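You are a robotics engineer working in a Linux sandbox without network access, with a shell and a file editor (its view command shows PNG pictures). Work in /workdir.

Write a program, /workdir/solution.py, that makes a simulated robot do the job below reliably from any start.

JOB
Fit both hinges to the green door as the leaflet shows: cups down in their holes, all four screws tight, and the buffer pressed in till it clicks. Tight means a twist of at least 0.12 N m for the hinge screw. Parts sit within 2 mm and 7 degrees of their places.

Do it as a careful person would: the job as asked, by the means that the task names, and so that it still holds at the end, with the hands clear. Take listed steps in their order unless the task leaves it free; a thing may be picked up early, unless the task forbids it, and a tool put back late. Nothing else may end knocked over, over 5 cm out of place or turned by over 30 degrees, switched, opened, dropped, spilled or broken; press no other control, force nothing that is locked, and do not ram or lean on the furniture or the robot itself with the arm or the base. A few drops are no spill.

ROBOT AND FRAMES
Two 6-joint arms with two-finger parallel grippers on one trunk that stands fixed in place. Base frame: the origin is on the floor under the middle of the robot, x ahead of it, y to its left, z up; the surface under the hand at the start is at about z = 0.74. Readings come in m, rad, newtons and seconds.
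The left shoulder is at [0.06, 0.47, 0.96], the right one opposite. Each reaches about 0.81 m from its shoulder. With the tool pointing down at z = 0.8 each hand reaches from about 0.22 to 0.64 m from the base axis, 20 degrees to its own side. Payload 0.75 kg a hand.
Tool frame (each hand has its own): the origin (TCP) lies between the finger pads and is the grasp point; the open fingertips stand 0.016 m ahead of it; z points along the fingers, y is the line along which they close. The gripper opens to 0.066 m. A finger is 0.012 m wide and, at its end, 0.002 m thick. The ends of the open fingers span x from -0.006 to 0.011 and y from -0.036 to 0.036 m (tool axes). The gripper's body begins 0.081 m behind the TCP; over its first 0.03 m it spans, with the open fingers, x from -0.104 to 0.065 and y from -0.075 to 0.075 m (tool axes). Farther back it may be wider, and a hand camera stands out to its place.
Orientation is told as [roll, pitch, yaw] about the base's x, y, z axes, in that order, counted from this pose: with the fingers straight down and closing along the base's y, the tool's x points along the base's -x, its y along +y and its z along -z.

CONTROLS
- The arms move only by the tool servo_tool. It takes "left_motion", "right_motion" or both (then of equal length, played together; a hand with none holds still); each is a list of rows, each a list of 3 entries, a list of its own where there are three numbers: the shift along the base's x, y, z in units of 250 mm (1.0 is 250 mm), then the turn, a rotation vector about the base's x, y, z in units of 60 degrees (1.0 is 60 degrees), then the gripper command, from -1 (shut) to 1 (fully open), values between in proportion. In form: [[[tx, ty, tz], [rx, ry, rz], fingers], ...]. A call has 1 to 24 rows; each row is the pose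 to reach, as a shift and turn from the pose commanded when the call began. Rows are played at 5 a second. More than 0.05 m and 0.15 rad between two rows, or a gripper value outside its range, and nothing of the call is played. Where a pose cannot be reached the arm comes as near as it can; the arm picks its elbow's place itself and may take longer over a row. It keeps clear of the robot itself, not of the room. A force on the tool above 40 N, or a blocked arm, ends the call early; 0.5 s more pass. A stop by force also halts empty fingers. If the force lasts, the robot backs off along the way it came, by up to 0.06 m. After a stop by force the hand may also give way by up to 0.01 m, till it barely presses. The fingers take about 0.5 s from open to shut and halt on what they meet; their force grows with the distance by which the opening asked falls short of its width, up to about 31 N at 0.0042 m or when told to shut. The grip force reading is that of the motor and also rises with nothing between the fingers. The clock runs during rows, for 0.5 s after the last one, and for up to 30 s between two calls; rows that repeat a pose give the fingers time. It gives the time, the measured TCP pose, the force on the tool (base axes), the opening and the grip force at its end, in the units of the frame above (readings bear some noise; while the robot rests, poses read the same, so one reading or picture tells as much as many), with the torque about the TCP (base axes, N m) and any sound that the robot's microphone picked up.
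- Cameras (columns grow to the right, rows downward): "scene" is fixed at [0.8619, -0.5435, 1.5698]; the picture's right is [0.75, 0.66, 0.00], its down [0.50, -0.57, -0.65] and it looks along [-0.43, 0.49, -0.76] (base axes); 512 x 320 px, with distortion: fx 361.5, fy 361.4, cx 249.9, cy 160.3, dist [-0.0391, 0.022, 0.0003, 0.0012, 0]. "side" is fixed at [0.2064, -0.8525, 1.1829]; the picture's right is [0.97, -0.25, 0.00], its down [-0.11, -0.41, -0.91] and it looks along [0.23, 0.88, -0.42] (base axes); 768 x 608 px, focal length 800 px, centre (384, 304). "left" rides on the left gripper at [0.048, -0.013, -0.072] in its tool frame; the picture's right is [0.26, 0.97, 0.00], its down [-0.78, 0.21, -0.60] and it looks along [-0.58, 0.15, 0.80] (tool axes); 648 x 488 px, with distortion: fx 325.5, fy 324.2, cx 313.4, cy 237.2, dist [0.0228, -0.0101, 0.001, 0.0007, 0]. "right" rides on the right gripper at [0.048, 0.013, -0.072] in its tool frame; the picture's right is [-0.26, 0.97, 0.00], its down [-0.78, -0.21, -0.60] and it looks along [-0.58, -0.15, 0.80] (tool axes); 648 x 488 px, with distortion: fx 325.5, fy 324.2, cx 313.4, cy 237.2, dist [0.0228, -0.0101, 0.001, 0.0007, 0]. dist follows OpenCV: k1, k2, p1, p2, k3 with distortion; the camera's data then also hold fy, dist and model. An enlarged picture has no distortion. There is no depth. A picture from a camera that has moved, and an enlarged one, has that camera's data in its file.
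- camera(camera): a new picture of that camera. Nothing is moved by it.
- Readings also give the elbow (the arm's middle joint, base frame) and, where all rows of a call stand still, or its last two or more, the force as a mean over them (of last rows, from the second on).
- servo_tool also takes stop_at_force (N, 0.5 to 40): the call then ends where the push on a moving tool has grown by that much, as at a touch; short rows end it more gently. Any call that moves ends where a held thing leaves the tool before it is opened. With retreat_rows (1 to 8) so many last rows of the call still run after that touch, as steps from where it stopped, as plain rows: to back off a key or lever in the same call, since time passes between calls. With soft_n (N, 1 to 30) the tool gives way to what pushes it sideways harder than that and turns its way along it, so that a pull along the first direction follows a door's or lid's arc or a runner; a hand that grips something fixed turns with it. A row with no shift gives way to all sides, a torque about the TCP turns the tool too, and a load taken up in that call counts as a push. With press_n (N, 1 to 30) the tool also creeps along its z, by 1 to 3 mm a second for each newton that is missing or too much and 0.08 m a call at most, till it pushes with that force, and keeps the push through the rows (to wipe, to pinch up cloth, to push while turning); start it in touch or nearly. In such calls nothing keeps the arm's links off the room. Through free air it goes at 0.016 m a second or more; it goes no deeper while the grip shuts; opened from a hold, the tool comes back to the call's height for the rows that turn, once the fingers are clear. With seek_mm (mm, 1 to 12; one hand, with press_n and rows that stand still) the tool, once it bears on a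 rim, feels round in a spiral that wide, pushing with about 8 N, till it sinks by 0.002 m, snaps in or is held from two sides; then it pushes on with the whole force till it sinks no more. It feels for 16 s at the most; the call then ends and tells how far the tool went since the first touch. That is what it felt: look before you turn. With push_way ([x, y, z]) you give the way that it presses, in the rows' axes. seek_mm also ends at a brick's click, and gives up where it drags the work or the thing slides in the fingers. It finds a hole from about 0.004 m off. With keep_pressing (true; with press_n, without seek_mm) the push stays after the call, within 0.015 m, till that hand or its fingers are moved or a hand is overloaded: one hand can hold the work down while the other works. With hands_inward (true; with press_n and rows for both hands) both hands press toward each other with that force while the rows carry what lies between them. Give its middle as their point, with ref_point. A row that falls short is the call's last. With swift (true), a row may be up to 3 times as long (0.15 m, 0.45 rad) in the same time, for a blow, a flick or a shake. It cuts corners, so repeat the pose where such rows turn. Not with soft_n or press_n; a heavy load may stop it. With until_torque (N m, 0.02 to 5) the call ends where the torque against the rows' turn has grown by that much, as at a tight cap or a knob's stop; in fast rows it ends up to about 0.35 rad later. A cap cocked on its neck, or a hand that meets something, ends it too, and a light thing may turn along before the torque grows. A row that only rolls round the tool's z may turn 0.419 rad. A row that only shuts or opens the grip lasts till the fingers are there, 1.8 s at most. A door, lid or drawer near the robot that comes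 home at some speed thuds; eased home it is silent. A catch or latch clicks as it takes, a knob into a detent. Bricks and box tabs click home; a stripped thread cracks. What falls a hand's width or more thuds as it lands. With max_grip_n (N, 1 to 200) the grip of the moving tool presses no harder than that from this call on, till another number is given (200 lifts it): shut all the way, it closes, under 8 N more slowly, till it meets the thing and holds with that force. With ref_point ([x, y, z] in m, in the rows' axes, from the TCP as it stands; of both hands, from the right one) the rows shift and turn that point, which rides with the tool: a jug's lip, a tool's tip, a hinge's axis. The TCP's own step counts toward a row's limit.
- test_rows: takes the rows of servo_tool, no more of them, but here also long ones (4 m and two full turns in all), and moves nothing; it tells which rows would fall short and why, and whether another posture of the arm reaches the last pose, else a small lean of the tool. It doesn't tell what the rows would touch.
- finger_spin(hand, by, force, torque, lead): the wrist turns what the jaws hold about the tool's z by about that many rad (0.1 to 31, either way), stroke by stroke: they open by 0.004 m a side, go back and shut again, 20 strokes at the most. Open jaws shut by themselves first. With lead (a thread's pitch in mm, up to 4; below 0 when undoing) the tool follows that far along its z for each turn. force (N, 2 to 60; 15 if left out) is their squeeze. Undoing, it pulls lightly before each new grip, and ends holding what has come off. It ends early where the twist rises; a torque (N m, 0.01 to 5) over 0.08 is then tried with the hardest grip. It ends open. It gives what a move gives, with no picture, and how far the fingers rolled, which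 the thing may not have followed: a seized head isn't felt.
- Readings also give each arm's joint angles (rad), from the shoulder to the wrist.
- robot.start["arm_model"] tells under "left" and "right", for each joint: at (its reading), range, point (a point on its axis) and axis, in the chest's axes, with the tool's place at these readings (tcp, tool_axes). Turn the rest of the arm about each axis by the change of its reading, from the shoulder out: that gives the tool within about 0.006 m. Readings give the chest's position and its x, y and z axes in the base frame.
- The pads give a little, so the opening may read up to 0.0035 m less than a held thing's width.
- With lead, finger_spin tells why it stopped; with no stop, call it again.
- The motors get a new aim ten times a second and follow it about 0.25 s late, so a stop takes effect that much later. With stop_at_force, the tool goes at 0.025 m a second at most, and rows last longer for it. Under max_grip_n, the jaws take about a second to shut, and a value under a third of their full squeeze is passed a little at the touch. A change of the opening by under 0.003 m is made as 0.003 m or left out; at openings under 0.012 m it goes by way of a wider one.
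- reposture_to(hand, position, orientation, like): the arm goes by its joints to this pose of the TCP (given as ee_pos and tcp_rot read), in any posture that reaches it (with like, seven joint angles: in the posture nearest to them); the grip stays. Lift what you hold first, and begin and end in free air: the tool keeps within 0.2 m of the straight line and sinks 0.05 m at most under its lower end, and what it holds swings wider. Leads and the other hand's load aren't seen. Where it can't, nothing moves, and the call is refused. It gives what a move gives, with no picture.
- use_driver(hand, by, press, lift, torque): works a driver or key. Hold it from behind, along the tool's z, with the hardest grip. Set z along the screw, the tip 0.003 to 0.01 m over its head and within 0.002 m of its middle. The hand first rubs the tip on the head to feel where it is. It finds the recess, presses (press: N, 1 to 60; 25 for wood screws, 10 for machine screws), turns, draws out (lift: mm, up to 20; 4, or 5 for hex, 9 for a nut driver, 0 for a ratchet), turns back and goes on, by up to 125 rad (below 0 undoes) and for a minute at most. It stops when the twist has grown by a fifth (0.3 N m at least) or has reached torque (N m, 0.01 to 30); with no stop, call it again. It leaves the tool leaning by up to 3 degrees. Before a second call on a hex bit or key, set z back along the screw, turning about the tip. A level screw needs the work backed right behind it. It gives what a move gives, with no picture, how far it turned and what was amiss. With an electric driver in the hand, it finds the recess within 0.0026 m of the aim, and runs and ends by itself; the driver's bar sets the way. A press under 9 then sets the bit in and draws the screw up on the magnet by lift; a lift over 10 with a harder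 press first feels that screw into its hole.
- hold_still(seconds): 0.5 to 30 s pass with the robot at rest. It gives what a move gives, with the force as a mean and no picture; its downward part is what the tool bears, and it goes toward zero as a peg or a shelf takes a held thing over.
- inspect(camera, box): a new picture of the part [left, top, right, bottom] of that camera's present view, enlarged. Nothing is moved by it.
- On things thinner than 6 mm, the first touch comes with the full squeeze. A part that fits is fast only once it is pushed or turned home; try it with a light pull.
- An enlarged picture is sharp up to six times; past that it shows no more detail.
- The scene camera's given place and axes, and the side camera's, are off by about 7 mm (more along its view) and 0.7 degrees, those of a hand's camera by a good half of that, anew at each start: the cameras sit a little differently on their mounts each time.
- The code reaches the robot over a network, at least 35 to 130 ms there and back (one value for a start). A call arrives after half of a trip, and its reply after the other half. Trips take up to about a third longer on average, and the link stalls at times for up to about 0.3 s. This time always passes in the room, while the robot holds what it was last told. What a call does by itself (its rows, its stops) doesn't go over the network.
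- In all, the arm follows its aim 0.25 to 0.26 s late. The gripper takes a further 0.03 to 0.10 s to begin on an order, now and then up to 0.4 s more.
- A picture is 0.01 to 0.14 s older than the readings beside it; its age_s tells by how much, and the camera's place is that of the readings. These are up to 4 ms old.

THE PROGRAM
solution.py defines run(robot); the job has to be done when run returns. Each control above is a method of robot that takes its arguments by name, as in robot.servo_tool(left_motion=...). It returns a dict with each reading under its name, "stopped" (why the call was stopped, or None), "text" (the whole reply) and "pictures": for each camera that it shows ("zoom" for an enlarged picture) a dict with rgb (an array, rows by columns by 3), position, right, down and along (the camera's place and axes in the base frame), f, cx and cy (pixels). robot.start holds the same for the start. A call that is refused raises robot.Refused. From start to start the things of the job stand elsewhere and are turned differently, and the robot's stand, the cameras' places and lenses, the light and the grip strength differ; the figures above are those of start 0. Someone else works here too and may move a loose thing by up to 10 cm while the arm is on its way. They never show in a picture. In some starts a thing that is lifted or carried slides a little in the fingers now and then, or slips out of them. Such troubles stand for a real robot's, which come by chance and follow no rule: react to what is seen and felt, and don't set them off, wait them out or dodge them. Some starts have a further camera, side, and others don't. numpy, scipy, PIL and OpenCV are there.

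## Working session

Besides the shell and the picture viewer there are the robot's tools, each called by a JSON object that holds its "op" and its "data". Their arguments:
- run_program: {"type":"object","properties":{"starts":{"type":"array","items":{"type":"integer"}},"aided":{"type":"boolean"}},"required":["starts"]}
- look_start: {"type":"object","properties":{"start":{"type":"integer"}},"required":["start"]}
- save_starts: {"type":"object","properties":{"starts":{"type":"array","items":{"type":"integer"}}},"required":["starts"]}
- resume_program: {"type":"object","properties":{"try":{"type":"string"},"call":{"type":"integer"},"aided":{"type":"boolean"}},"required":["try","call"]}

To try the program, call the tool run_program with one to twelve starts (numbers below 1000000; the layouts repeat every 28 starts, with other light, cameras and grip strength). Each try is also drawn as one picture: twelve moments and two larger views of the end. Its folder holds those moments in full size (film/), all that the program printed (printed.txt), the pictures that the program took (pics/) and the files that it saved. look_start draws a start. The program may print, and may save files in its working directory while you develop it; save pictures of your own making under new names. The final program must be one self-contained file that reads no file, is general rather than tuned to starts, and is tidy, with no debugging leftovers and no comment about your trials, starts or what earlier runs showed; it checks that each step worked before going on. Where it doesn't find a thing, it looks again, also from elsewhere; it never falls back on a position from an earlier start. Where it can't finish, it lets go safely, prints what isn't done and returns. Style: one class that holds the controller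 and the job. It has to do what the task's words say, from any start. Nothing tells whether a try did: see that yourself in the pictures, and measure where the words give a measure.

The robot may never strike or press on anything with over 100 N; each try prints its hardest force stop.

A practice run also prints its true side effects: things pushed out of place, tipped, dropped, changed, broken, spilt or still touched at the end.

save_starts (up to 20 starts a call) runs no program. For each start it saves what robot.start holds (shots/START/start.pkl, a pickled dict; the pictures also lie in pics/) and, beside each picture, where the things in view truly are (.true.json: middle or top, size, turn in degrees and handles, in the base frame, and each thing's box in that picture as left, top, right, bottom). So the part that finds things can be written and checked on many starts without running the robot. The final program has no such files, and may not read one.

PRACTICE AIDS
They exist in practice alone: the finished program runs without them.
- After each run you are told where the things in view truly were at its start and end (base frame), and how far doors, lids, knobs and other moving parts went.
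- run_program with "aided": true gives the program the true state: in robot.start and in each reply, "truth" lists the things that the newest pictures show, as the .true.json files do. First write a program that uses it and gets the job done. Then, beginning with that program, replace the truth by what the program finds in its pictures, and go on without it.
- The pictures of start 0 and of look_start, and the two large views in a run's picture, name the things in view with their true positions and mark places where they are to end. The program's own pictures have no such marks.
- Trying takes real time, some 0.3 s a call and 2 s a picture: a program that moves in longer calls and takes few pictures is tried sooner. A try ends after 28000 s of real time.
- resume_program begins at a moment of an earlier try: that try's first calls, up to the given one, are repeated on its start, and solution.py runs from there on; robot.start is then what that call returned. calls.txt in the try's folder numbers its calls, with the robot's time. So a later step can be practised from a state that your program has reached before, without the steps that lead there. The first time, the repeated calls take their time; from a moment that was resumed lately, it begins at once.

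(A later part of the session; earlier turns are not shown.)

```bash
cd /workdir; cat src/c_vision.py src/d_motion.py
```

```text
# ------------------------------------------------------------------------------------ vision

FINGER = (((-2.5, 10), (-0.7, 3), 17), ((-22, 24), (-0.7, 25), -35), ((-27, 29), (0, 30), -62))
CELL, CORNER = 0.005, np.array([0.15, -0.85])             # the plan of the table is a grid of such cells
PLAN = CORNER + CELL * np.dstack(np.meshgrid(np.arange(190), np.arange(340), indexing="ij"))


def project(picture, points):
    local = carry(inv(picture.pose), points)
    return local[..., :2] / np.maximum(local[..., 2:], 1e-3) * picture.f + picture.centre


def sight_lines(picture, pixels):
    flat = (np.asarray(pixels, float) - picture.centre) / picture.f
    return np.concatenate([flat, np.ones_like(flat[..., :1])], -1) @ picture.pose[:3, :3].T


def on_level(picture, pixels, level):
    lines, eye = sight_lines(picture, pixels), picture.pose[:3, 3]
    return eye + lines * (level - eye[2]) / np.minimum(lines[..., 2:], -1e-3)


def scale(picture, point):
    """Pixels per metre at a point."""
    return picture.f / max(carry(inv(picture.pose), point)[2], 0.02)


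def sample(image, pixels, nearest_pixel=False):
    pixels = np.clip(pixels, -9, 9999).astype(np.float32)
    flat = pixels.reshape(len(pixels), -1, 2)
    values = cv2.remap(image, flat[..., 0], flat[..., 1], cv2.INTER_NEAREST if nearest_pixel else cv2.INTER_LINEAR)
    return values.reshape(pixels.shape[:-1] + image.shape[2:])


def hidden(points, eye, solids):
    """Which points lie behind or within one of the convex solids, given by their planes."""
    result = np.zeros(len(points), bool)
    for planes in solids:
        height, rate = points @ planes[:, :3].T + planes[:, 3], (eye - points) @ planes[:, :3].T
        cross = -height / np.where(abs(rate) < 1e-12, 1e-12, rate)
        result |= np.where(rate < 0, cross, 0).max(1) < np.where(rate >= 0, cross, 1).min(1)
    return result


def cached(function):
    """Work a picture's derived image out once."""
    def wrapper(picture, *arguments):
        key = (function.__name__, *arguments)
        if key not in picture.cache:
            picture.cache[key] = function(picture, *arguments)
        return picture.cache[key]
    return wrapper


def finger_solids(tool, opening):
    finger = MM * np.array([[x, y, z] for xs, ys, z in FINGER for x in xs for y in ys]) + [0, opening / 2, 0]
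    return [ConvexHull(carry(tool, finger * [1, side, 1])).equations for side in (1, -1)]


@cached
def unhindered(picture):
    """Mask of the pixels that the fingers do not cover."""
    rows, columns = picture.rgb.shape[:2]
    grid = np.dstack(np.meshgrid(np.arange(2, columns, 4), np.arange(2, rows, 4)))
    eye = picture.pose[:3, 3]
    covered = hidden(eye + 0.3 * sight_lines(picture, grid).reshape(-1, 3), eye, picture.blinds)
    return cv2.resize((~covered).reshape(grid.shape[:2]).astype(np.float32), (columns, rows))


@cached
def tones(picture):
    """Green over red, green over blue and brightness, as logarithms."""
    r, g, b = np.moveaxis(np.log(cv2.GaussianBlur(picture.rgb.astype(np.float32), (0, 0), 1.0) + 12), 2, 0)
    return np.dstack([g - r, g - b, (r + g + b) / 3])


@cached
def coloured(picture, look):
    """How well each pixel has a large thing's colour, judged against the table's."""
    a, b, v = np.moveaxis(tones(picture) - picture.tint, 2, 0)
    return {"green": (a > 0.2) & (v > -0.3), "white": (a > 0.06) & (b < -0.1) & (v > -0.1),
            "orange": (a < -0.35) & (b > 0.3), "yellow": (a > -0.3) & (b > 0.55),
            "tan": (abs(a) < 0.08) * (abs(b - 0.06) < 0.12) * np.clip(v / 0.4, 0, 1)}[look].astype(np.float32)


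@cached
def salience(picture, look, size):
    """How much each pixel looks like a small thing on bare wood or on the door."""
    dots = scale(picture, on_level(picture, np.array(picture.rgb.shape[1::-1]) / 2, TABLE))
    covered = unhindered(picture) < 0.99
    tone = (tones(picture) - picture.tint)[tuple(distance_transform_edt(covered, return_indices=True)[1])]
    coarse = np.clip(tone * 100 + 128, 0, 255).astype(np.uint8)
    ground = (cv2.medianBlur(coarse, min(int(0.03 * dots) * 2 + 3, 201)) - 128.0) / 100
    (a, b, v), (da, db, dv) = np.moveaxis(ground, 2, 0), np.moveaxis(tone - ground, 2, 0)
    wood, door = (abs(a - 0.02) < 0.1) & (abs(b) < 0.13) & (v > -0.6), (a > 0.18) & (b > -0.18) & (v > -0.1)
    measure = {"brass": (wood | door) * (a + da > -0.25) * db / 0.3,
               "white": (wood | door) * (b + db < -0.1) * np.minimum(dv / 0.3, -db / 0.05),
               "any": wood * (da - db - 0.03) / 0.1 + door * (abs(dv) - 0.1) / 0.3}[look]
    return cv2.GaussianBlur((np.clip(measure, 0, 1) * ~covered).astype(np.float32), (0, 0), size * dots / 7)


@cached
def slopes(picture, look):
    """Gradients of the channels in which a thing of this look stands out."""
    mix = {"any": [[0, 0, 1], [2.2, 0, 0], [0, 1.5, 0]], "green": [[2, 0, 0.6]], "brass": [[0, 0.8, 0]],
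           "white": [[0, -1, 0.8]], "tan": [[0, 0, 1]]}[look]
    channels = np.dstack([tones(picture) @ np.float32(row) for row in mix])
    return [cv2.Sobel(channels, -1, *order).reshape(channels.shape) / 8 for order in ((1, 0), (0, 1))]


def contrast(look, dx, dy, nx, ny):
    """Strength of an edge with outward normal nx, ny; a thing is brighter than its surroundings in its look."""
    across, along = dx * nx + dy * ny, dy * nx - dx * ny
    strength = np.sqrt(np.maximum((across ** 2 - 3 * along ** 2).sum(-1), 0))
    return strength if look == "any" else strength * (across[..., 0] < 0)


def edges(picture, kind, pose, others=()):
    """Indices, pixels and outward normals of the edge points that the picture should show."""
    eye = picture.pose[:3, 3]
    toward = carry(inv(pose), eye) - kind.points
    first, second = (toward * kind.first).sum(1) > 0, (toward * kind.second).sum(1) > 0
    index = np.flatnonzero((first != second) | (first & kind.sharp))
    lifted = carry(pose, kind.points[index] + 0.25 * MM * (kind.first[index] + kind.second[index]))
    solids = [planes @ inv(at) for other, at in [(kind, pose), *others] for planes in other.planes]
    index = index[~hidden(lifted, eye, solids)]
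    pixels, along, out = (project(picture, carry(pose, kind.points[index] + 0.1 * MM * way))
                          for way in (0, kind.along[index], kind.outward[index]))
    normals = (along - pixels)[:, ::-1] * [1, -1]
    length = norm(normals, axis=1)
    normals *= (np.sign((normals * (out - pixels)).sum(1)) / (length + 1e-12))[:, None]
    dots = scale(picture, carry(pose, kind.middle))
    keep = np.flatnonzero(length > 0.03 * MM * dots)
    cells = np.round(np.c_[pixels[keep] / (kind.spacing * dots), normals[keep]]) @ [1e6, 1e2, 3, 1]
    keep = keep[np.unique(cells, return_index=True)[1]]
    return index[keep], pixels[keep], normals[keep]


def track(picture, kind, pose, doubt, windows=(3, 2, 1, 0.6), about=None, others=()):
    """Pull a pose onto the picture's edges, which are sought within ever narrower windows (mm).

    doubt holds the prior spread of turn and shift in the frame about.  Returns the pose, the
    share of edge points that fit, their number and the information matrix of the fit.
    """
    about = shift(carry(pose, kind.middle)) if about is None else about
    inner, x, prior = inv(about) @ pose, np.zeros(6), np.diag(np.asarray(doubt, float) ** -2)
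    dots = scale(picture, carry(pose, kind.middle))
    for window in windows:
        index, pixels, normals = edges(picture, kind, about @ twist(x) @ inner, others)
        if len(index) < 12 or sample(unhindered(picture), pixels).sum() < 12:
            return Record(pose=pose, score=0, count=0, information=0 * prior)
        shown = sample(unhindered(picture), pixels) > 0.99
        reach = max(window * MM * dots, 2)
        steps = np.arange(-np.ceil(reach) - 1, np.ceil(reach) + 2)
        probes = pixels[:, None] + steps[:, None] * normals[:, None]
        strength = contrast(kind.look, *(sample(d, probes) for d in slopes(picture, kind.look)),
                            normals[:, :1, None], normals[:, 1:, None])
        middle = strength[:, 1:-1]
        peaks = ((middle >= strength[:, :-2]) & (middle > strength[:, 2:]) & (middle > 0.016)
                 & (sample(unhindered(picture), probes[:, 1:-1]) > 0.99))
        merit = peaks * middle ** 0.5 * np.exp(-0.7 * (steps[1:-1] / reach) ** 2)
        found = np.flatnonzero(shown & peaks.any(1))
        best = merit[found].argmax(1)
        a, b, c = (strength[found, best + k] for k in range(3))
        targets = pixels[found] + normals[found] * (steps[best + 1] + 0.5 * (a - c) / (a - 2 * b + c))[:, None]

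        def misses(x):
            points = carry(about @ twist(x) @ inner, kind.points[index[found]])
            return ((project(picture, points) - targets) * normals[found]).sum(1)

        for tightness in (0.8, 0.5, 0.35):
            miss = misses(x)
            jac = np.array([(misses(x + 1e-6 * d) - miss) / 1e-6 for d in np.eye(6)]).T
            weights = (1 + (miss / (reach * tightness)) ** 2) ** -2 / (2.0 + (0.7 * MM * dots) ** 2)
            information = jac.T @ (jac * weights[:, None])
            x = x - np.linalg.solve(information + prior, jac.T @ (weights * miss) + prior @ x)
    fitting, weights = found[abs(misses(x)) < max(0.3 * MM * dots, 0.9)], kind.weights[index]
    return Record(pose=about @ twist(x) @ inner, count=len(fitting), information=information,
                  score=weights[fitting].sum() / max(weights[shown].sum(), (not kind.flat) * 0.35 * weights.sum(), 20))


def sweep(picture, kind, poses, reach, keep=4):
    """Slide each pose on its level to where its edges fit best, and return the best few."""
    dots = scale(picture, carry(poses[0], kind.middle))
    factor = min(1, 130 / kind.size / dots, 1 / (0.3 * MM * dots))
    small = Record(rgb=cv2.resize(picture.rgb, None, fx=factor, fy=factor, interpolation=cv2.INTER_AREA),
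                   f=picture.f * factor, centre=(picture.centre + 0.5) * factor - 0.5, pose=picture.pose, cache={})
    rows, columns = small.rgb.shape[:2]
    shown, pad, maps = cv2.resize(unhindered(picture), (columns, rows)) > 0.99, int(reach * dots * factor) + 1, []
    for angle in circle(16):
        edge = contrast(kind.look, *slopes(small, kind.look), np.cos(angle), np.sin(angle)) * shown
        edge = cv2.dilate(np.minimum(edge / 0.06, 1).astype(np.float32), np.ones((3, 3)))
        maps.append(np.pad(edge - 0.7 * cv2.blur(edge, (15, 15)), pad))
    results = []
    for pose in poses:
        _, pixels, normals = edges(small, kind, pose)
        votes = np.zeros((2 * pad + 1, 2 * pad + 1), np.float32)
        for i in np.linspace(0, len(pixels) - 1, min(150, len(pixels))).astype(int):
            x, y = np.round(pixels[i]).astype(int)
            if 0 <= x < columns and 0 <= y < rows:
                angle = round(np.arctan2(normals[i, 1], normals[i, 0]) * 8 / np.pi) % 16
                votes += maps[angle][y:y + 2 * pad + 1, x:x + 2 * pad + 1]
        _, best, _, at = cv2.minMaxLoc(votes)
        middle = carry(pose, kind.middle)
        moved = on_level(small, project(small, middle) + at - pad, middle[2])
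        results.append((best / min(150, len(pixels) + 1), shift(moved - middle) @ pose))
    return [pose for _, pose in sorted(results, key=lambda result: -result[0])[:keep]]


def stamp(pictures, look, inside, outside, headings, allowed=True):
    """Score and pose on the table of a large thing whose inside points have its colour and outside points not."""
    layers = {}
    for height in set(np.round(np.r_[inside[:, 2], outside[:, 2]], 2)):
        pixels = [project(p, np.dstack([PLAN, np.full(PLAN.shape[:2], TABLE + height)])) for p in pictures]
        seen = [sample(unhindered(p), at) for p, at in zip(pictures, pixels)]
        votes = sum(s * (2 * sample(coloured(p, look), at) - 1) for p, at, s in zip(pictures, pixels, seen))
        layers[height] = np.pad(votes / (sum(seen) + 0.3), 60)
    best, (rows, columns) = (-np.inf, None), PLAN.shape[:2]
    for angle in headings:
        total = np.zeros((rows, columns), np.float32)
        for points, weight in ((inside, 0.6 / len(inside)), (outside, -0.4 / len(outside))):
            for x, y, z in carry(rz(angle), points):
                i, j = round(x / CELL) + 60, round(y / CELL) + 60
                total += weight * layers[np.round(z, 2)][i:i + rows, j:j + columns]
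        _, score, _, (j, i) = cv2.minMaxLoc(cv2.blur(total, (2, 2)) * allowed)
        if score > best[0]:
            best = score, shift(PLAN[i, j] - CELL / 2, TABLE) @ rz(angle)
    return best


def face(low, high, step=0.02):
    """Points on a rectangle between two corners, which may rise with x, and points just round it."""
    def grid(margin):
        xs, ys = (np.linspace(a - margin, b + margin, int((b - a) / step) + 2) for a, b in zip(low[:2], high[:2]))
        return np.array([[[x, y, np.interp(x, (low[0], high[0]), (low[2], high[2]))] for y in ys] for x in xs])
    rim = grid(0.012)
    return grid(-0.006).reshape(-1, 3), np.vstack([rim[0], rim[-1], rim[:, 0], rim[:, -1]])


def column(low, high):
    """Points on an upright line between two heights, and points round it."""
    inside = np.outer(np.arange(low, high, 0.02), UP)
    return inside, np.vstack([inside + carry(rz(angle), [0.05, 0, 0]) for angle in circle(6)])
# ----------------------------------------------------------------------------------- the job

class Fitter:
    """Drives the two arms and does the job.  A step that fails raises RuntimeError."""

    def __init__(self, robot):
        self.robot, self.readings = robot, dict(robot.start)
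        self.rng = np.random.default_rng(0)
        self.door = self.driver = self.block = self.unseen = None
        self.things = []
        self.arms = [Record(name=name, side=side, bias=np.zeros(6), mount=np.eye(4), trim=np.zeros(6),
                            opening=OPEN, held=None, grip=None, parked=False, views=[], tint=None,
                            lens=robot.start["pictures"][name]) for name, side in SIDES.items()]
        for arm in self.arms:
            arm.command = forward(arm.side, self.motor_aim(arm, self.joints(arm)))

    # ---- readings

    def call(self, control, **arguments):
        reply = getattr(self.robot, control)(**arguments)
        self.readings.update(reply)
        return reply

    def read_pose(self, arm):
        pose = shift(self.readings[arm.name + "_ee_pos"])
        pose[:3, :3] = Rotation.from_euler("xyz", self.readings[arm.name + "_tcp_rot"]).as_matrix()
        return pose @ DOWN

    def joints(self, arm):
        """True joint angles; the pose reading refines the coarser angle readings."""
        joints = np.delete(self.readings[arm.name + "_joint angles"], 2)
        weights = np.repeat([1e4, 2e3], 3)
        jac = jacobian(arm.side, joints) * weights[:, None]
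        error = offset(forward(arm.side, joints), self.read_pose(arm)) * weights
        return joints + np.linalg.solve(jac.T @ jac + np.eye(6) / 0.002 ** 2, jac.T @ error) + arm.bias

    def tool(self, arm):
        return forward(arm.side, self.joints(arm))

    def width(self, arm):
        return self.readings[arm.name + "_width"]

    # ---- moving

    def weight(self, arm, joints):
        return gravity(arm.side, joints, arm.held.kind.mass if arm.held else 0)

    def motor_aim(self, arm, joints):
        """What to ask of the soft joints so that they come to rest at these true angles."""
        return joints - arm.bias - GIVE * self.weight(arm, joints) + arm.trim

    def play(self, arm, aims, **options):
        """Send motor aims, one a row, with rows put in where a step would be too long."""
        last, poses = nearest(arm.side, arm.command, self.joints(arm) - arm.bias), []
        for aim in aims:
            step = offset(forward(arm.side, last), forward(arm.side, aim))
            count = int(max(norm(step[:3]) / 0.04, norm(step[3:]) / 0.12)) + 1
            poses.extend(forward(arm.side, np.linspace(last, aim, count + 1)[1:]))
            last = aim
        for first in range(0, len(poses), 24):
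            steps = [offset(arm.command, pose) for pose in poses[first:first + 24]]
            self.servo(arm, steps, poses[first:first + 24][-1], **options)

    def servo(self, arm, steps, command, **options):
        fingers = 2 * arm.opening / OPEN - 1
        rows = [[(s[:3] / 0.25).tolist(), (s[3:] / (60 * DEG)).tolist(), fingers] for s in steps]
        stopped = self.call("servo_tool", **{arm.name + "_motion": rows}, **options)["stopped"]
        arm.command = self.read_pose(arm) if stopped else command
        if arm.held and (self.width(arm) < 0.4 * arm.grip.width or "left the tool" in (stopped or "")):
            thing, arm.held = arm.held, None
            thing.pose = self.tool(arm) @ arm.grip.hold
            raise RuntimeError(f"the {thing.kind.name} left the fingers")
        if stopped:
            raise RuntimeError(f"the {arm.name} arm was stopped: {stopped}")

    def fingers(self, arm, opening, rows=4):
        if opening != arm.opening:
            arm.opening = opening
            self.servo(arm, np.zeros((rows, 6)), arm.command)

    def follow(self, arm, path):
        arm.parked = False
        self.play(arm, [self.motor_aim(arm, joints) for joints in [*path, path[-1]]])

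    def line(self, arm, goal, step=0.015):
        """Move the tool in a straight line."""
        path, start = [self.joints(arm)], self.tool(arm)
        way = offset(start, goal)
        count = int(max(norm(way[:3]) / step, norm(way[3:]) / 0.06)) + 1
        for part in np.arange(1, count + 1) / count:
            pose = shift(start[:3, 3] + way[:3] * part) @ turn(way[3:] * part) @ shift(-start[:3, 3]) @ start
            path.append(nearest(arm.side, pose, path[-1]))
        if abs(np.diff(path, axis=0)).max() > 0.5 or path[-1][2] < ELBOW_SET + 0.1:
            raise RuntimeError(f"a straight move is out of the {arm.name} arm's reach")
        self.follow(arm, path[1:])

    def obstacles(self, *but):
        things = [thing for thing in [self.door, self.unseen, *self.things] if thing
                  and not any(thing is other for other in (*but, *(arm.held for arm in self.arms)))]
        return [(thing.pose @ pose, half) for thing in things for pose, half in thing.kind.boxes]

    def balls(self, arm):
        if not arm.held:
            return hand_balls(arm.opening)
        load = carry(arm.grip.hold, arm.held.kind.hull)
        return np.vstack([hand_balls(arm.grip.width), np.c_[load, np.zeros(len(load))]])

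    def travel(self, arm, goal, opening=OPEN):
        """Go to a posture by a free path, with the other arm out of the way; empty fingers end so far open."""
        for other in self.arms:
            if other is not arm and goal is not PARKED:
                self.park(other)
        if not arm.held and opening < arm.opening:
            self.fingers(arm, opening)
        balls, boxes = self.balls(arm), self.obstacles()
        corners = route(self.joints(arm), goal, lambda joints: clearance(arm.side, joints, balls, boxes), self.rng)
        if corners is None:
            raise RuntimeError(f"the {arm.name} arm finds no free way")
        arm.trim = np.zeros(6)
        self.follow(arm, np.vstack([between(a, b, 0.09) for a, b in zip(corners, corners[1:])]))
        if abs(self.joints(arm) - goal).max() > 0.15:
            self.reposture(arm, goal)
        if not arm.held:
            self.fingers(arm, opening)

    def reposture(self, arm, goal):
        aim = self.motor_aim(arm, goal)
        pose = forward(arm.side, aim)
        stopped = self.call("reposture_to", hand=arm.name, position=pose[:3, 3].tolist(),
                            orientation=Rotation.from_matrix((pose @ DOWN)[:3, :3]).as_euler("xyz").tolist(),
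                            like=np.insert(aim, 2, 0).tolist())["stopped"]
        arm.command = self.read_pose(arm) if stopped else pose
        if abs(self.joints(arm) - goal).max() > 0.15:
            raise RuntimeError(f"the {arm.name} arm does not reach its posture")

    def park(self, arm):
        if not arm.parked:
            self.travel(arm, PARKED)
            arm.parked = True

    def dab(self, arm, goal, point, way=-UP, deep=0.0, gain=0.6):
        """Draw back a little and come at a pose afresh, then aim deeper if told to.

        Every joint arrives from the same side each time, so that its friction repeats, and
        the arm's trim learns from the miss.  Returns by how much the tool's point missed.
        """
        joints = nearest(arm.side, goal, self.joints(arm))
        weights = np.repeat([1, 0.05], 3)
        jac = jacobian(arm.side, joints, point) * weights[:, None]
        cure = np.linalg.solve(jac.T @ jac + 0.012 ** 2 * np.eye(6), jac.T) * weights
        ahead = cure[:, :3] @ way
        friction = MM * (np.array([5, 2, 2.5, 3, 3, 4]) + [0, 1.6, 1.6, 0, 0, 0] * abs(self.weight(arm, joints)))
        sense = np.where(ahead > -0.15, 1, -1)
        aim = self.motor_aim(arm, joints) + sense * friction
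        back = aim - 0.004 * ahead - sense * (2 * friction + 0.003)
        depths = np.r_[-0.004, -0.002, np.linspace(0, deep, 1 + int(np.ceil(deep / 0.003)))]
        self.play(arm, [back, back] + [aim + ahead * depth for depth in depths])
        error = offset(self.tool(arm), goal, point)
        miss = -error[:3]
        if deep:
            error[:3] -= way * (error[:3] @ way)
        arm.trim = arm.trim + gain * cure @ error
        return miss

    def settle(self, arm, goal, point, way=-UP, tries=3):
        """Learn the arm's trim for a pose in free air."""
        for gain in (1, 0.7, 0.5, 0.4)[:tries]:
            if norm(self.dab(arm, goal, point, way, gain=gain)) < 0.8 * MM:
                break

    def arrive(self, arm, goal, point, way, deep, tolerance=1.2 * MM):
        """Dab at a pose until the point lands close to it."""
        for tried in range(6):
            miss = self.dab(arm, goal, point, way, deep)
            if norm(miss - (deep > 0) * way * (miss @ way)) < tolerance * (1 + tried / 5):
                break
        return miss

    def push(self, arm, goal, point, force, rows=3):
        """Hold a pose while the joints' give presses the point on with about this force."""
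        joints = nearest(arm.side, goal, self.joints(arm))
        aim = self.motor_aim(arm, joints) + GIVE * (jacobian(arm.side, joints, point)[:3].T @ force)
        last = nearest(arm.side, arm.command, joints - arm.bias)
        self.play(arm, [*between(last, aim, 0.02)] + [aim] * rows)

    def postures(self, arm, tools, balls, boxes, room=(0.003, 0.014)):
        """Best posture and its cost for each run of tool poses (last axis but two) in a stack."""
        joints, cost = inverse(arm.side, tools)
        cost = cost.mean(-1) / 2 + cost[..., 0] / 2
        cost[abs(joints - joints[..., :1, :]).max((-1, -2)) > 0.7] = np.inf
        usable = np.isfinite(cost)
        if usable.any() and boxes:
            space = np.hstack([clearance(arm.side, part, balls, boxes).min(-1)
                               for part in np.array_split(joints[usable], usable.sum() // 500 + 1)])
            cost[usable] += shortfall(space, room[1], room[0])
        cost += 0.06 * abs(joints[..., 0, :] - self.joints(arm)).sum(-1) + 0.08 * abs(joints[..., 0, 3])
        return np.where((cost[0] <= cost[1])[..., None, None], *joints), cost.min(0)
```

```bash
cd /workdir; cat src/e_look.py
```

```text
    # ---- looking

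    def picture(self, arm, point=None, size=None):
        """A picture from a hand's camera, enlarged to a field of some size round a point."""
        rows, columns = arm.lens["rgb"].shape[:2]
        width, middle = columns, np.array([columns, rows]) / 2
        if point is not None:
            x, y, z = carry(inv(self.tool(arm) @ arm.mount @ CAMERA[arm.name]), point)
            if z < 0.02:
                raise RuntimeError("the place to be seen is not before the camera")
            middle = np.array([x, y]) / z * arm.lens["f"] + [arm.lens["cx"], arm.lens["cy"]]
            width = np.clip(arm.lens["f"] * size / z * columns / rows, columns / 6, columns)
        span = np.array([width, width * rows / columns])
        corner = np.clip(middle - span / 2, 0, [columns, rows] - span)
        data = self.call("inspect", camera=arm.name, box=np.r_[corner, corner + span].astype(int).tolist())
        data = data["pictures"]["zoom"]
        told = shift(data["position"])
        u, _, v = np.linalg.svd(np.array([data["right"], data["down"], data["along"]]).T)
        told[:3, :3] = u @ v
        picture = Record(rgb=np.asarray(data["rgb"]), f=data["f"], centre=np.array([data["cx"], data["cy"]]),
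                         read=nearest(arm.side, told @ inv(CAMERA[arm.name]), self.joints(arm) - arm.bias),
                         opening=self.width(arm) + (0.002 if arm.held else 0), tint=arm.tint, cache={})
        return self.place_picture(arm, picture)

    def place_picture(self, arm, picture):
        picture.tool = forward(arm.side, picture.read + arm.bias)
        picture.pose = picture.tool @ arm.mount @ CAMERA[arm.name]
        picture.blinds = finger_solids(picture.tool, picture.opening)
        return picture

    def viewpoint(self, arm, point, distance, tilts, azimuths=circle(12), roll=None, chance=0.0, but=None):
        """Cost and posture of the best view of a point between the open fingertips; the first tilt is the best."""
        looks = np.array([shift(point) @ rz(a) @ ry(-t * DEG) @ DOWN for a in azimuths for t in tilts])
        extra = np.tile(abs(np.subtract(tilts, tilts[0])) / 30, len(azimuths)) + chance * self.rng.random(len(looks))
        lines = spread(looks, np.outer(np.arange(0.012, distance, 0.012), -UP))
        for box in self.obstacles(but, self.unseen):
            extra += 2 * (box_distance(lines, *box).min(1) < 0.002)
        sight = inv(arm.mount @ CAMERA[arm.name] @ rx(7 * DEG) @ shift(0, 0, distance))
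        tools = looks[:, None] @ np.array([rz(angle) @ sight for angle in circle(16)])
        joints, cost = self.postures(arm, tools[:, :, None], hand_balls(OPEN), self.obstacles(), (0.015, 0.04))
        cost += extra[:, None] + (0 if roll is None else 0.5 * abs(joints[:, :, 0, 5] - roll))
        best = np.unravel_index(cost.argmin(), cost.shape)
        return cost[best], joints[best][0]

    def look_from_above(self, point, tilts=(10, 0, 25, 40, 55), **options):
        """Bring the best placed camera over a point; returns its arm."""
        views = [(*self.viewpoint(arm, point, distance, tilts, **options), arm, extra)
                 for arm in self.arms for distance, extra in ((0.22, 0), (0.3, 0.4), (0.42, 1))]
        cost, joints, arm, _ = min(views, key=lambda view: view[0] + view[3] + 0.5 * view[2].parked)
        if not np.isfinite(cost):
            raise RuntimeError("a place cannot be seen from anywhere")
        self.travel(arm, joints)
        return arm

    def add_view(self, arm, point, distance, tilts, azimuths, roll):
        cost, joints = self.viewpoint(arm, point, distance, tilts, np.multiply(azimuths, DEG * arm.side), roll)
        if np.isfinite(cost):
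            self.travel(arm, joints)
            arm.views.append(self.picture(arm))

    def calibrate(self, passes):
        """Fit the joints' bias, the cameras' mounts and the door's pose to all views of the door."""
        spread_of = np.r_[0.02, 0.008, 0.012, 0.05, 0.03, 0.04, [0.005] * 3, [0.004] * 3]
        slop = np.diag(np.repeat([0.002, 0.0005], 3) ** 2)
        for windows in passes:
            sights = []
            for k, arm in enumerate(self.arms):
                for view in arm.views:
                    fit = track(view, DOOR, self.door.pose, np.repeat([0.04, 0.012], 3), windows, view.pose)
                    if fit.count > 60 and fit.score > 0.35:
                        values, vectors = np.linalg.eigh(fit.information @ inv(np.eye(6) + slop @ fit.information))
                        sights.append((k, view.read, inv(fit.pose) @ view.pose,
                                       (vectors * np.sqrt(np.maximum(values, 0))).T))
            if any(sum(sight[0] == k for sight in sights) < 2 for k in (0, 1)):
                raise RuntimeError("the door's edges are not seen well enough")

            def door(x):
                return shift(x[24:26], TABLE + BOARD) @ rz(x[26])

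            def misses(x):
                rows = []
                for k, read, camera, weights in sights:
                    arm, own = self.arms[k], x[12 * k:12 * k + 12]
                    eye = forward(arm.side, read + own[:6]) @ twist(own[6:]) @ CAMERA[arm.name]
                    miss = weights @ untwist(inv(eye) @ door(x) @ camera)
                    size = miss @ miss / 9 + 1e-9
                    rows.append(miss * np.sqrt(np.log1p(size) / size))
                return np.concatenate(rows + [x[:12] / spread_of, x[12:24] / spread_of])

            guess = np.hstack([np.r_[arm.bias, untwist(arm.mount)] for arm in self.arms]
                              + [self.door.pose[:2, 3], heading(self.door.pose)])
            x = least_squares(misses, guess, x_scale=0.01, ftol=1e-4).x
            self.door.pose = door(x)
            for arm, own in zip(self.arms, (x[:12], x[12:24])):
                arm.bias, arm.mount = own[:6], twist(own[6:])
                for view in arm.views:
                    self.place_picture(arm, view)

    def first_sight(self):
        """From the views taken so far: the table's colour, the door, and a first calibration."""
        for arm in self.arms:
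            bare = np.array([[x, y * arm.side, TABLE] for x in np.arange(0.4, 0.7, 0.01)
                             for y in np.arange(0.3, 0.55, 0.01)])
            arm.tint = np.median(np.vstack([
                sample(tones(view), project(view, bare))[sample(unhindered(view), project(view, bare)) > 0.99]
                for view in arm.views]), 0)
            for view in arm.views:
                view.tint = arm.tint
        score, pose = stamp([view for arm in self.arms for view in arm.views], "green",
                            *face((-0.13, -0.1985, BOARD), (0.13, 0.1985, BOARD)), circle(72)[:36] - np.pi / 2)
        if score < 0.3:
            raise RuntimeError("the door is not in sight")
        self.door = new(DOOR, pose @ shift(0, 0, BOARD))
        self.calibrate([(50, 35, 20, 10, 5, 3), (16, 8, 4, 2), (5, 3, 1.5)])

    def level(self, points):
        """Height of the surface under points (x, y)."""
        height = np.full(np.shape(points)[:-1], TABLE)
        for thing in [self.door, *self.things]:
            if thing.kind.flat:
                local = (points - thing.pose[:2, 3]) @ thing.pose[:2, :2]
                height[(abs(local) < thing.kind.corners.max(0)[:2]).all(-1)] = TABLE + BOARD
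        return height

    def suspects(self, kind, pictures, but=None):
        """Places that look like a thing of this kind and hold nothing known, with their merits."""
        points = np.dstack([PLAN, self.level(PLAN) + kind.size / 7])
        pixels = [project(picture, points) for picture in pictures]
        seen = [sample(unhindered(picture), at) for picture, at in zip(pictures, pixels)]
        merit = sum(weight * sample(salience(picture, kind.look, kind.size), at)
                    for picture, at, weight in zip(pictures, pixels, seen)) / (sum(seen) + 0.3)
        around = np.ones((int(kind.size / CELL / 3) * 2 + 5,) * 2)
        peaks = (merit > 0.05) & (merit == cv2.dilate(merit, around))
        x, y, _ = np.moveaxis(carry(inv(self.door.pose), points), 2, 0)
        peaks &= (x > -0.21) & (x < 0.45) & (abs(y) < 0.59)
        points, merit = points[peaks], merit[peaks]
        for thing in self.things:
            if thing is not but and not thing.kind.flat:
                for pose, half in thing.kind.boxes:
                    merit *= box_distance(points, thing.pose @ pose, half) > 0.008
        return [(merit[i], points[i]) for i in np.argsort(-merit) if merit[i] > 0]

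    def follow_edges(self, picture, thing, pose, doubt, windows, about=None):
        """Track a thing in a picture, with regard to what may stand before it."""
        others = [(other.kind, other.pose) for other in self.things if other is not thing and other.kind.size > 0.05
                  and norm(other.pose[:2, 3] - pose[:2, 3]) < 0.3]
        return track(picture, thing.kind, pose, doubt, windows, about, others)

    def seat(self, picture, kind, pose):
        """The pose set exactly to the way of resting that it is close to, and whether there is one."""
        pose = canonical(kind, pose)
        middle = carry(pose, kind.middle)
        for rest in kind.rests:
            tilt = np.cross(pose[:3, :3] @ rest[2, :3], UP)
            if norm(tilt) < kind.wobble and pose[2, :3] @ rest[2, :3] > 0:
                pose = shift(middle) @ turn(tilt) @ shift(-middle) @ pose
                gap = carry(pose, kind.corners)[:, 2].min() - self.level(middle[:2])
                if abs(gap) < 0.005:
                    return shift(on_level(picture, project(picture, middle), middle[2] - gap) - middle) @ pose, True
        return pose, False

    def best_fit(self, picture, thing, poses, loose=1.0):
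        """The best fit to a picture from some first guesses, as a score and a pose."""
        kind = thing.kind
        doubt, windows = np.r_[0.05, 0.05, 0.15, 0.005, 0.005, 0.003] * loose, np.array([3, 2, 1.3, 0.8, 0.6]) * kind.reach
        fits = sorted((self.follow_edges(picture, thing, pose, doubt, windows) for pose in poses), key=lambda fit: -fit.score)
        results = []
        for pose, seated in (self.seat(picture, kind, fit.pose) for fit in fits[:3]):
            if seated:
                fit = self.follow_edges(picture, thing, pose, [0.004, 0.004, 0.1, 0.003, 0.003, 0.001], windows[2:])
                results.append((fit.score, fit.pose))
        best = fits[0]
        for _ in range(3 * (kind is HINGE and loose > 1)):
            pivot = shift(best.pose[:3, 3])
            tilted = (pivot @ rz(a) @ ry(0.13) @ rz(-a) @ inv(pivot) @ best.pose for a in circle(6))
            best = max(best, *(self.follow_edges(picture, thing, pose, doubt, windows) for pose in tilted), key=lambda fit: fit.score)
        return max(results + [(best.score - 0.08, best.pose)], key=lambda result: result[0])

    def refine(self, picture, thing):
        """Correct a thing's pose from a picture; returns whether it is where it was thought to be."""
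        thing.score, pose = self.best_fit(picture, thing, [thing.pose])
        if thing.score > thing.kind.least:
            thing.pose = pose
        return thing.score > thing.kind.least

    def examine(self, arm, thing, point, picture=None):
        """Look closely round a point for a thing, resting in a usual way or leaning on something."""
        kind, best = thing.kind, (0, None)
        reach = 0.012 + kind.size / 4
        picture = picture or self.picture(arm, point, kind.size + 2 * reach)
        known = [carry(other.pose, kind.middle) for other in self.things if other.kind is kind and other is not thing]
        for group in (kind.rests, kind.leanings):
            poses = [resting(kind, rz(angle) @ attitude, *point[:2], self.level(point[:2]))
                     for attitude in group for angle in circle(36)]
            poses = [pose for pose in (sweep(picture, kind, poses, reach, 12) if poses and best[0] < 0.55 else ())
                     if all(norm(carry(pose, kind.middle) - middle) > kind.size / 3 for middle in known)]
            if poses:
                best = max(best, self.best_fit(picture, thing, poses, 2.0), key=lambda fit: fit[0])
        thing.score = best[0]
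        if best[0] > kind.least:
            thing.pose = best[1]
        return best[0] > kind.least

    def confirm(self, thing):
        """Take a second look, from another side, at a thing that fitted only fairly."""
        if thing.score > 0.55:
            return True
        middle = carry(thing.pose, thing.kind.middle)
        return self.examine(self.look_from_above(middle, (25, 10, 40), chance=1.0, but=thing), thing, middle)

    def find(self, kind, count):
        """Find so many things of a kind, looking closely at the likeliest places in the views so far."""
        refuted = []
        for attempt in range(12 + 2 * count):
            if sum(thing.kind is kind for thing in self.things) == count:
                return
            suspects = [(merit * (0.3 if self.on_door(point) else 1), point) for merit, point in
                        self.suspects(kind, [view for arm in self.arms for view in arm.views])
                        if all(norm(point - other) > 0.02 for other in refuted)]
            if not suspects or attempt > count + 3 and attempt % 2:
                place = carry(self.door.pose, self.rng.uniform([-0.15, -0.5, -BOARD], [0.25, 0.5, -BOARD]))
                arm = self.look_from_above(place, chance=1.0)
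                arm.views.append(self.picture(arm))
                continue
            point, thing = max(suspects, key=lambda suspect: suspect[0])[1], new(kind, None)
            if self.examine(self.look_from_above(point), thing, point) and self.confirm(thing):
                self.things.append(thing)
            else:
                refuted.append(point)
        raise RuntimeError(f"a {kind.name} is not found")

    def on_door(self, point):
        return (abs(carry(inv(self.door.pose), point)) < DOOR.corners.max(0) + [0, 0, 1])[:3].all()

    def find_furniture(self):
        """Add the leaflet, the blocks and the driver to the known things."""
        views = [view for arm in self.arms for view in arm.views]
        behind = PLAN[..., 0] > self.door.pose[0, 3] + 0.13
        for kind, points, headings, allowed in (
                (LEAFLET, face((0, -0.204, 0), (0.148, 0.204, 0.267), 0.03), np.arange(-30, 31, 5) * DEG, behind),
                (HINGE_BLOCK, face((-0.1, -0.055, BOARD), (0.1, 0.055, BOARD)), circle(48)[:24], True),
                (SCREW_BLOCK, face((-0.07, -0.045, BOARD), (0.07, 0.045, BOARD)), circle(48)[:24], True)):
            score, pose = stamp(views, kind.look, *points, headings, allowed)
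            if score > 0.2:
                self.things.append(new(kind, pose))
        (score, at), (_, beside) = (stamp(views, look, *column(low, low + 0.09), [0])
                                    for look, low in (("orange", 0.13), ("yellow", 0.11)))
        if score < 0.2:
            raise RuntimeError("the electric driver is not in sight")
        dx, dy = at[:2, 3] - beside[:2, 3]
        pose = at @ shift(0, 0, 0.006) @ rz(np.arctan2(-dx, dy))
        self.block, self.driver = new(TOOL_BLOCK, pose), new(DRIVER, pose)
        self.things += [self.block, self.driver]

    def align_furniture(self):
        """Fit the leaflet and the flat blocks to their edges in all views."""
        for thing in self.things:
            if thing.kind.flat or thing.kind is LEAFLET:
                for window, doubt in ((16, 0.004), (6, 0.0015)):
                    for view in (view for arm in self.arms for view in arm.views):
                        fit = track(view, thing.kind, thing.pose, [1e-5, 1e-5, 4 * doubt, doubt, doubt, 1e-5], [window, window / 2])
                        if fit.count > 25 and fit.score > 0.4:
                            thing.pose = fit.pose

    def find_driver(self):
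        """See the driver closely as it stands in its block."""
        for attempt in range(4):
            middle = carry(self.driver.pose, DRIVER.middle)
            arm = self.look_from_above(middle, (45, 55, 35, 25), chance=attempt, but=self.driver)
            picture = self.picture(arm, middle, 0.22 + 0.08 * attempt)
            poses = sweep(picture, DRIVER, rolled(self.driver.pose, range(-40, 41, 8)), 0.045 + 0.03 * attempt)
            fit = max((track(picture, DRIVER, pose, [0.02, 0.02, 0.15, 0.01, 0.01, 0.002], (5, 3, 2, 1),
                             others=[(TOOL_BLOCK, pose)]) for pose in poses), key=lambda fit: fit.score)
            self.driver.score = fit.score
            if fit.score > DRIVER.least:
                self.driver.pose = fit.pose
                self.block.pose = shift(fit.pose[:2, 3], TABLE + 0.006) @ rz(heading(fit.pose))
                return
        raise RuntimeError("the electric driver is not seen well enough")

    def survey(self):
        """Look the table over, calibrate both arms on the door, and find all the parts."""
        self.unseen = unseen(0.26)
        for arm in self.arms:
            self.park(arm)
        for arm in self.arms:
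            for x, y, azimuth, tilt, roll in SURVEY:
                self.add_view(arm, [x, y * arm.side, TABLE], 0.42, [tilt], [azimuth], roll)
        self.first_sight()
        self.find_furniture()
        self.unseen = unseen(0.09)
        for arm in self.arms[::-1]:
            for x, y, tilt, roll in CLOSER:
                self.add_view(arm, carry(self.door.pose, [x, y * arm.side, 0]), 0.3, [tilt, tilt - 10, tilt + 10], range(-90, 1, 15), roll)
        self.calibrate([(16, 8, 4, 2), (5, 3, 1.5)])
        self.align_furniture()
        self.find(HINGE, 2)
        self.unseen = None
        self.find_driver()
        self.find(SCREW, 4)
        self.find(BUFFER, 1)

    def find_again(self, thing):
        """Search ever wider round the place where a thing was last known to be."""
        if thing is self.driver and thing.pose[2, 2] > 0.9 and thing.pose[2, 3] < TABLE + 0.012:
            return self.find_driver()
        last, refuted = carry(thing.pose, thing.kind.middle), []
        last[2] = self.level(last[:2]) + thing.kind.size / 7
        for attempt in range(8):
            place = last + np.r_[self.rng.normal(0, 0.03 * attempt, 2), 0]
            arm = self.look_from_above(place, chance=attempt / 2, but=thing)
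            if attempt == 0 and self.examine(arm, thing, place) and self.confirm(thing):
                return
            suspects = [(merit - norm(point - last), point) for merit, point in self.suspects(thing.kind, [self.picture(arm)], thing)
                        if sum(norm(point - other) < 0.02 for other in refuted) < 2]
            for _, point in sorted(suspects, key=lambda suspect: -suspect[0])[:3]:
                if self.examine(arm, thing, point) and self.confirm(thing):
                    return
                refuted.append(point)
        raise RuntimeError(f"a {thing.kind.name} is not found again")

    def move_door(self, pose):
        """Take note of the door's pose, and carry along what is on it."""
        riding = [thing for thing in self.things if not thing.kind.flat and self.on_door(carry(thing.pose, thing.kind.middle))]
        for thing in riding:
            thing.pose = pose @ inv(self.door.pose) @ thing.pose
        self.door.pose = pose

    def fit_door(self, picture, point, loose=1.0):
        """Correct the door's pose near a point, by its own edges and those of the hinges in it."""
        hinges = [thing.seat for thing in self.things if thing.kind is HINGE and thing.seat is not None]
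        whole = shape("door", "any", DOOR.parts + [carry(seat, part) for seat in hinges for part in HINGE.parts],
                      DOOR.marks + [(carry(seat, line), up) for seat in hinges for line, up in HINGE.marks], flat=True)
        held = [(arm.held.kind, self.tool(arm) @ arm.grip.hold) for arm in self.arms if arm.held]
        fit = track(picture, whole, self.door.pose, np.r_[1e-4, 1e-4, 0.012 * loose, 0.004 * loose, 0.004 * loose, 0.0006],
                    np.array([5, 3.5, 2, 1.2, 0.7]) * [loose, loose, loose ** 0.5, 1, 1], shift(point), held)
        self.door.score = fit.score if fit.count > 30 else 0
        if self.door.score > 0.4:
            moved = carry(fit.pose @ inv(self.door.pose), point)
            moved = on_level(picture, project(picture, moved), point[2])
            self.move_door(shift(moved) @ rz(heading(fit.pose) - heading(self.door.pose)) @ shift(-point) @ self.door.pose)
        return self.door.score > 0.4

    def find_door(self):
        """Find the door afresh from above."""
        for attempt in range(3):
            pictures = []
            for arm in self.arms:
                cost, joints = self.viewpoint(arm, self.door.pose[:3, 3], 0.42, (15, 30), chance=attempt)
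                if np.isfinite(cost):
                    self.travel(arm, joints)
                    pictures.append(self.picture(arm))
            score, pose = stamp(pictures, "green", *face((-0.13, -0.1985, BOARD), (0.13, 0.1985, BOARD)),
                                heading(self.door.pose) + np.arange(-45, 46, 3) * DEG)
            if score > 0.25:
                self.move_door(pose @ shift(0, 0, BOARD))
                if all([self.fit_door(picture, self.door.pose[:3, 3], 3.0) for picture in pictures]):
                    return
        raise RuntimeError("the door is not found again")
```

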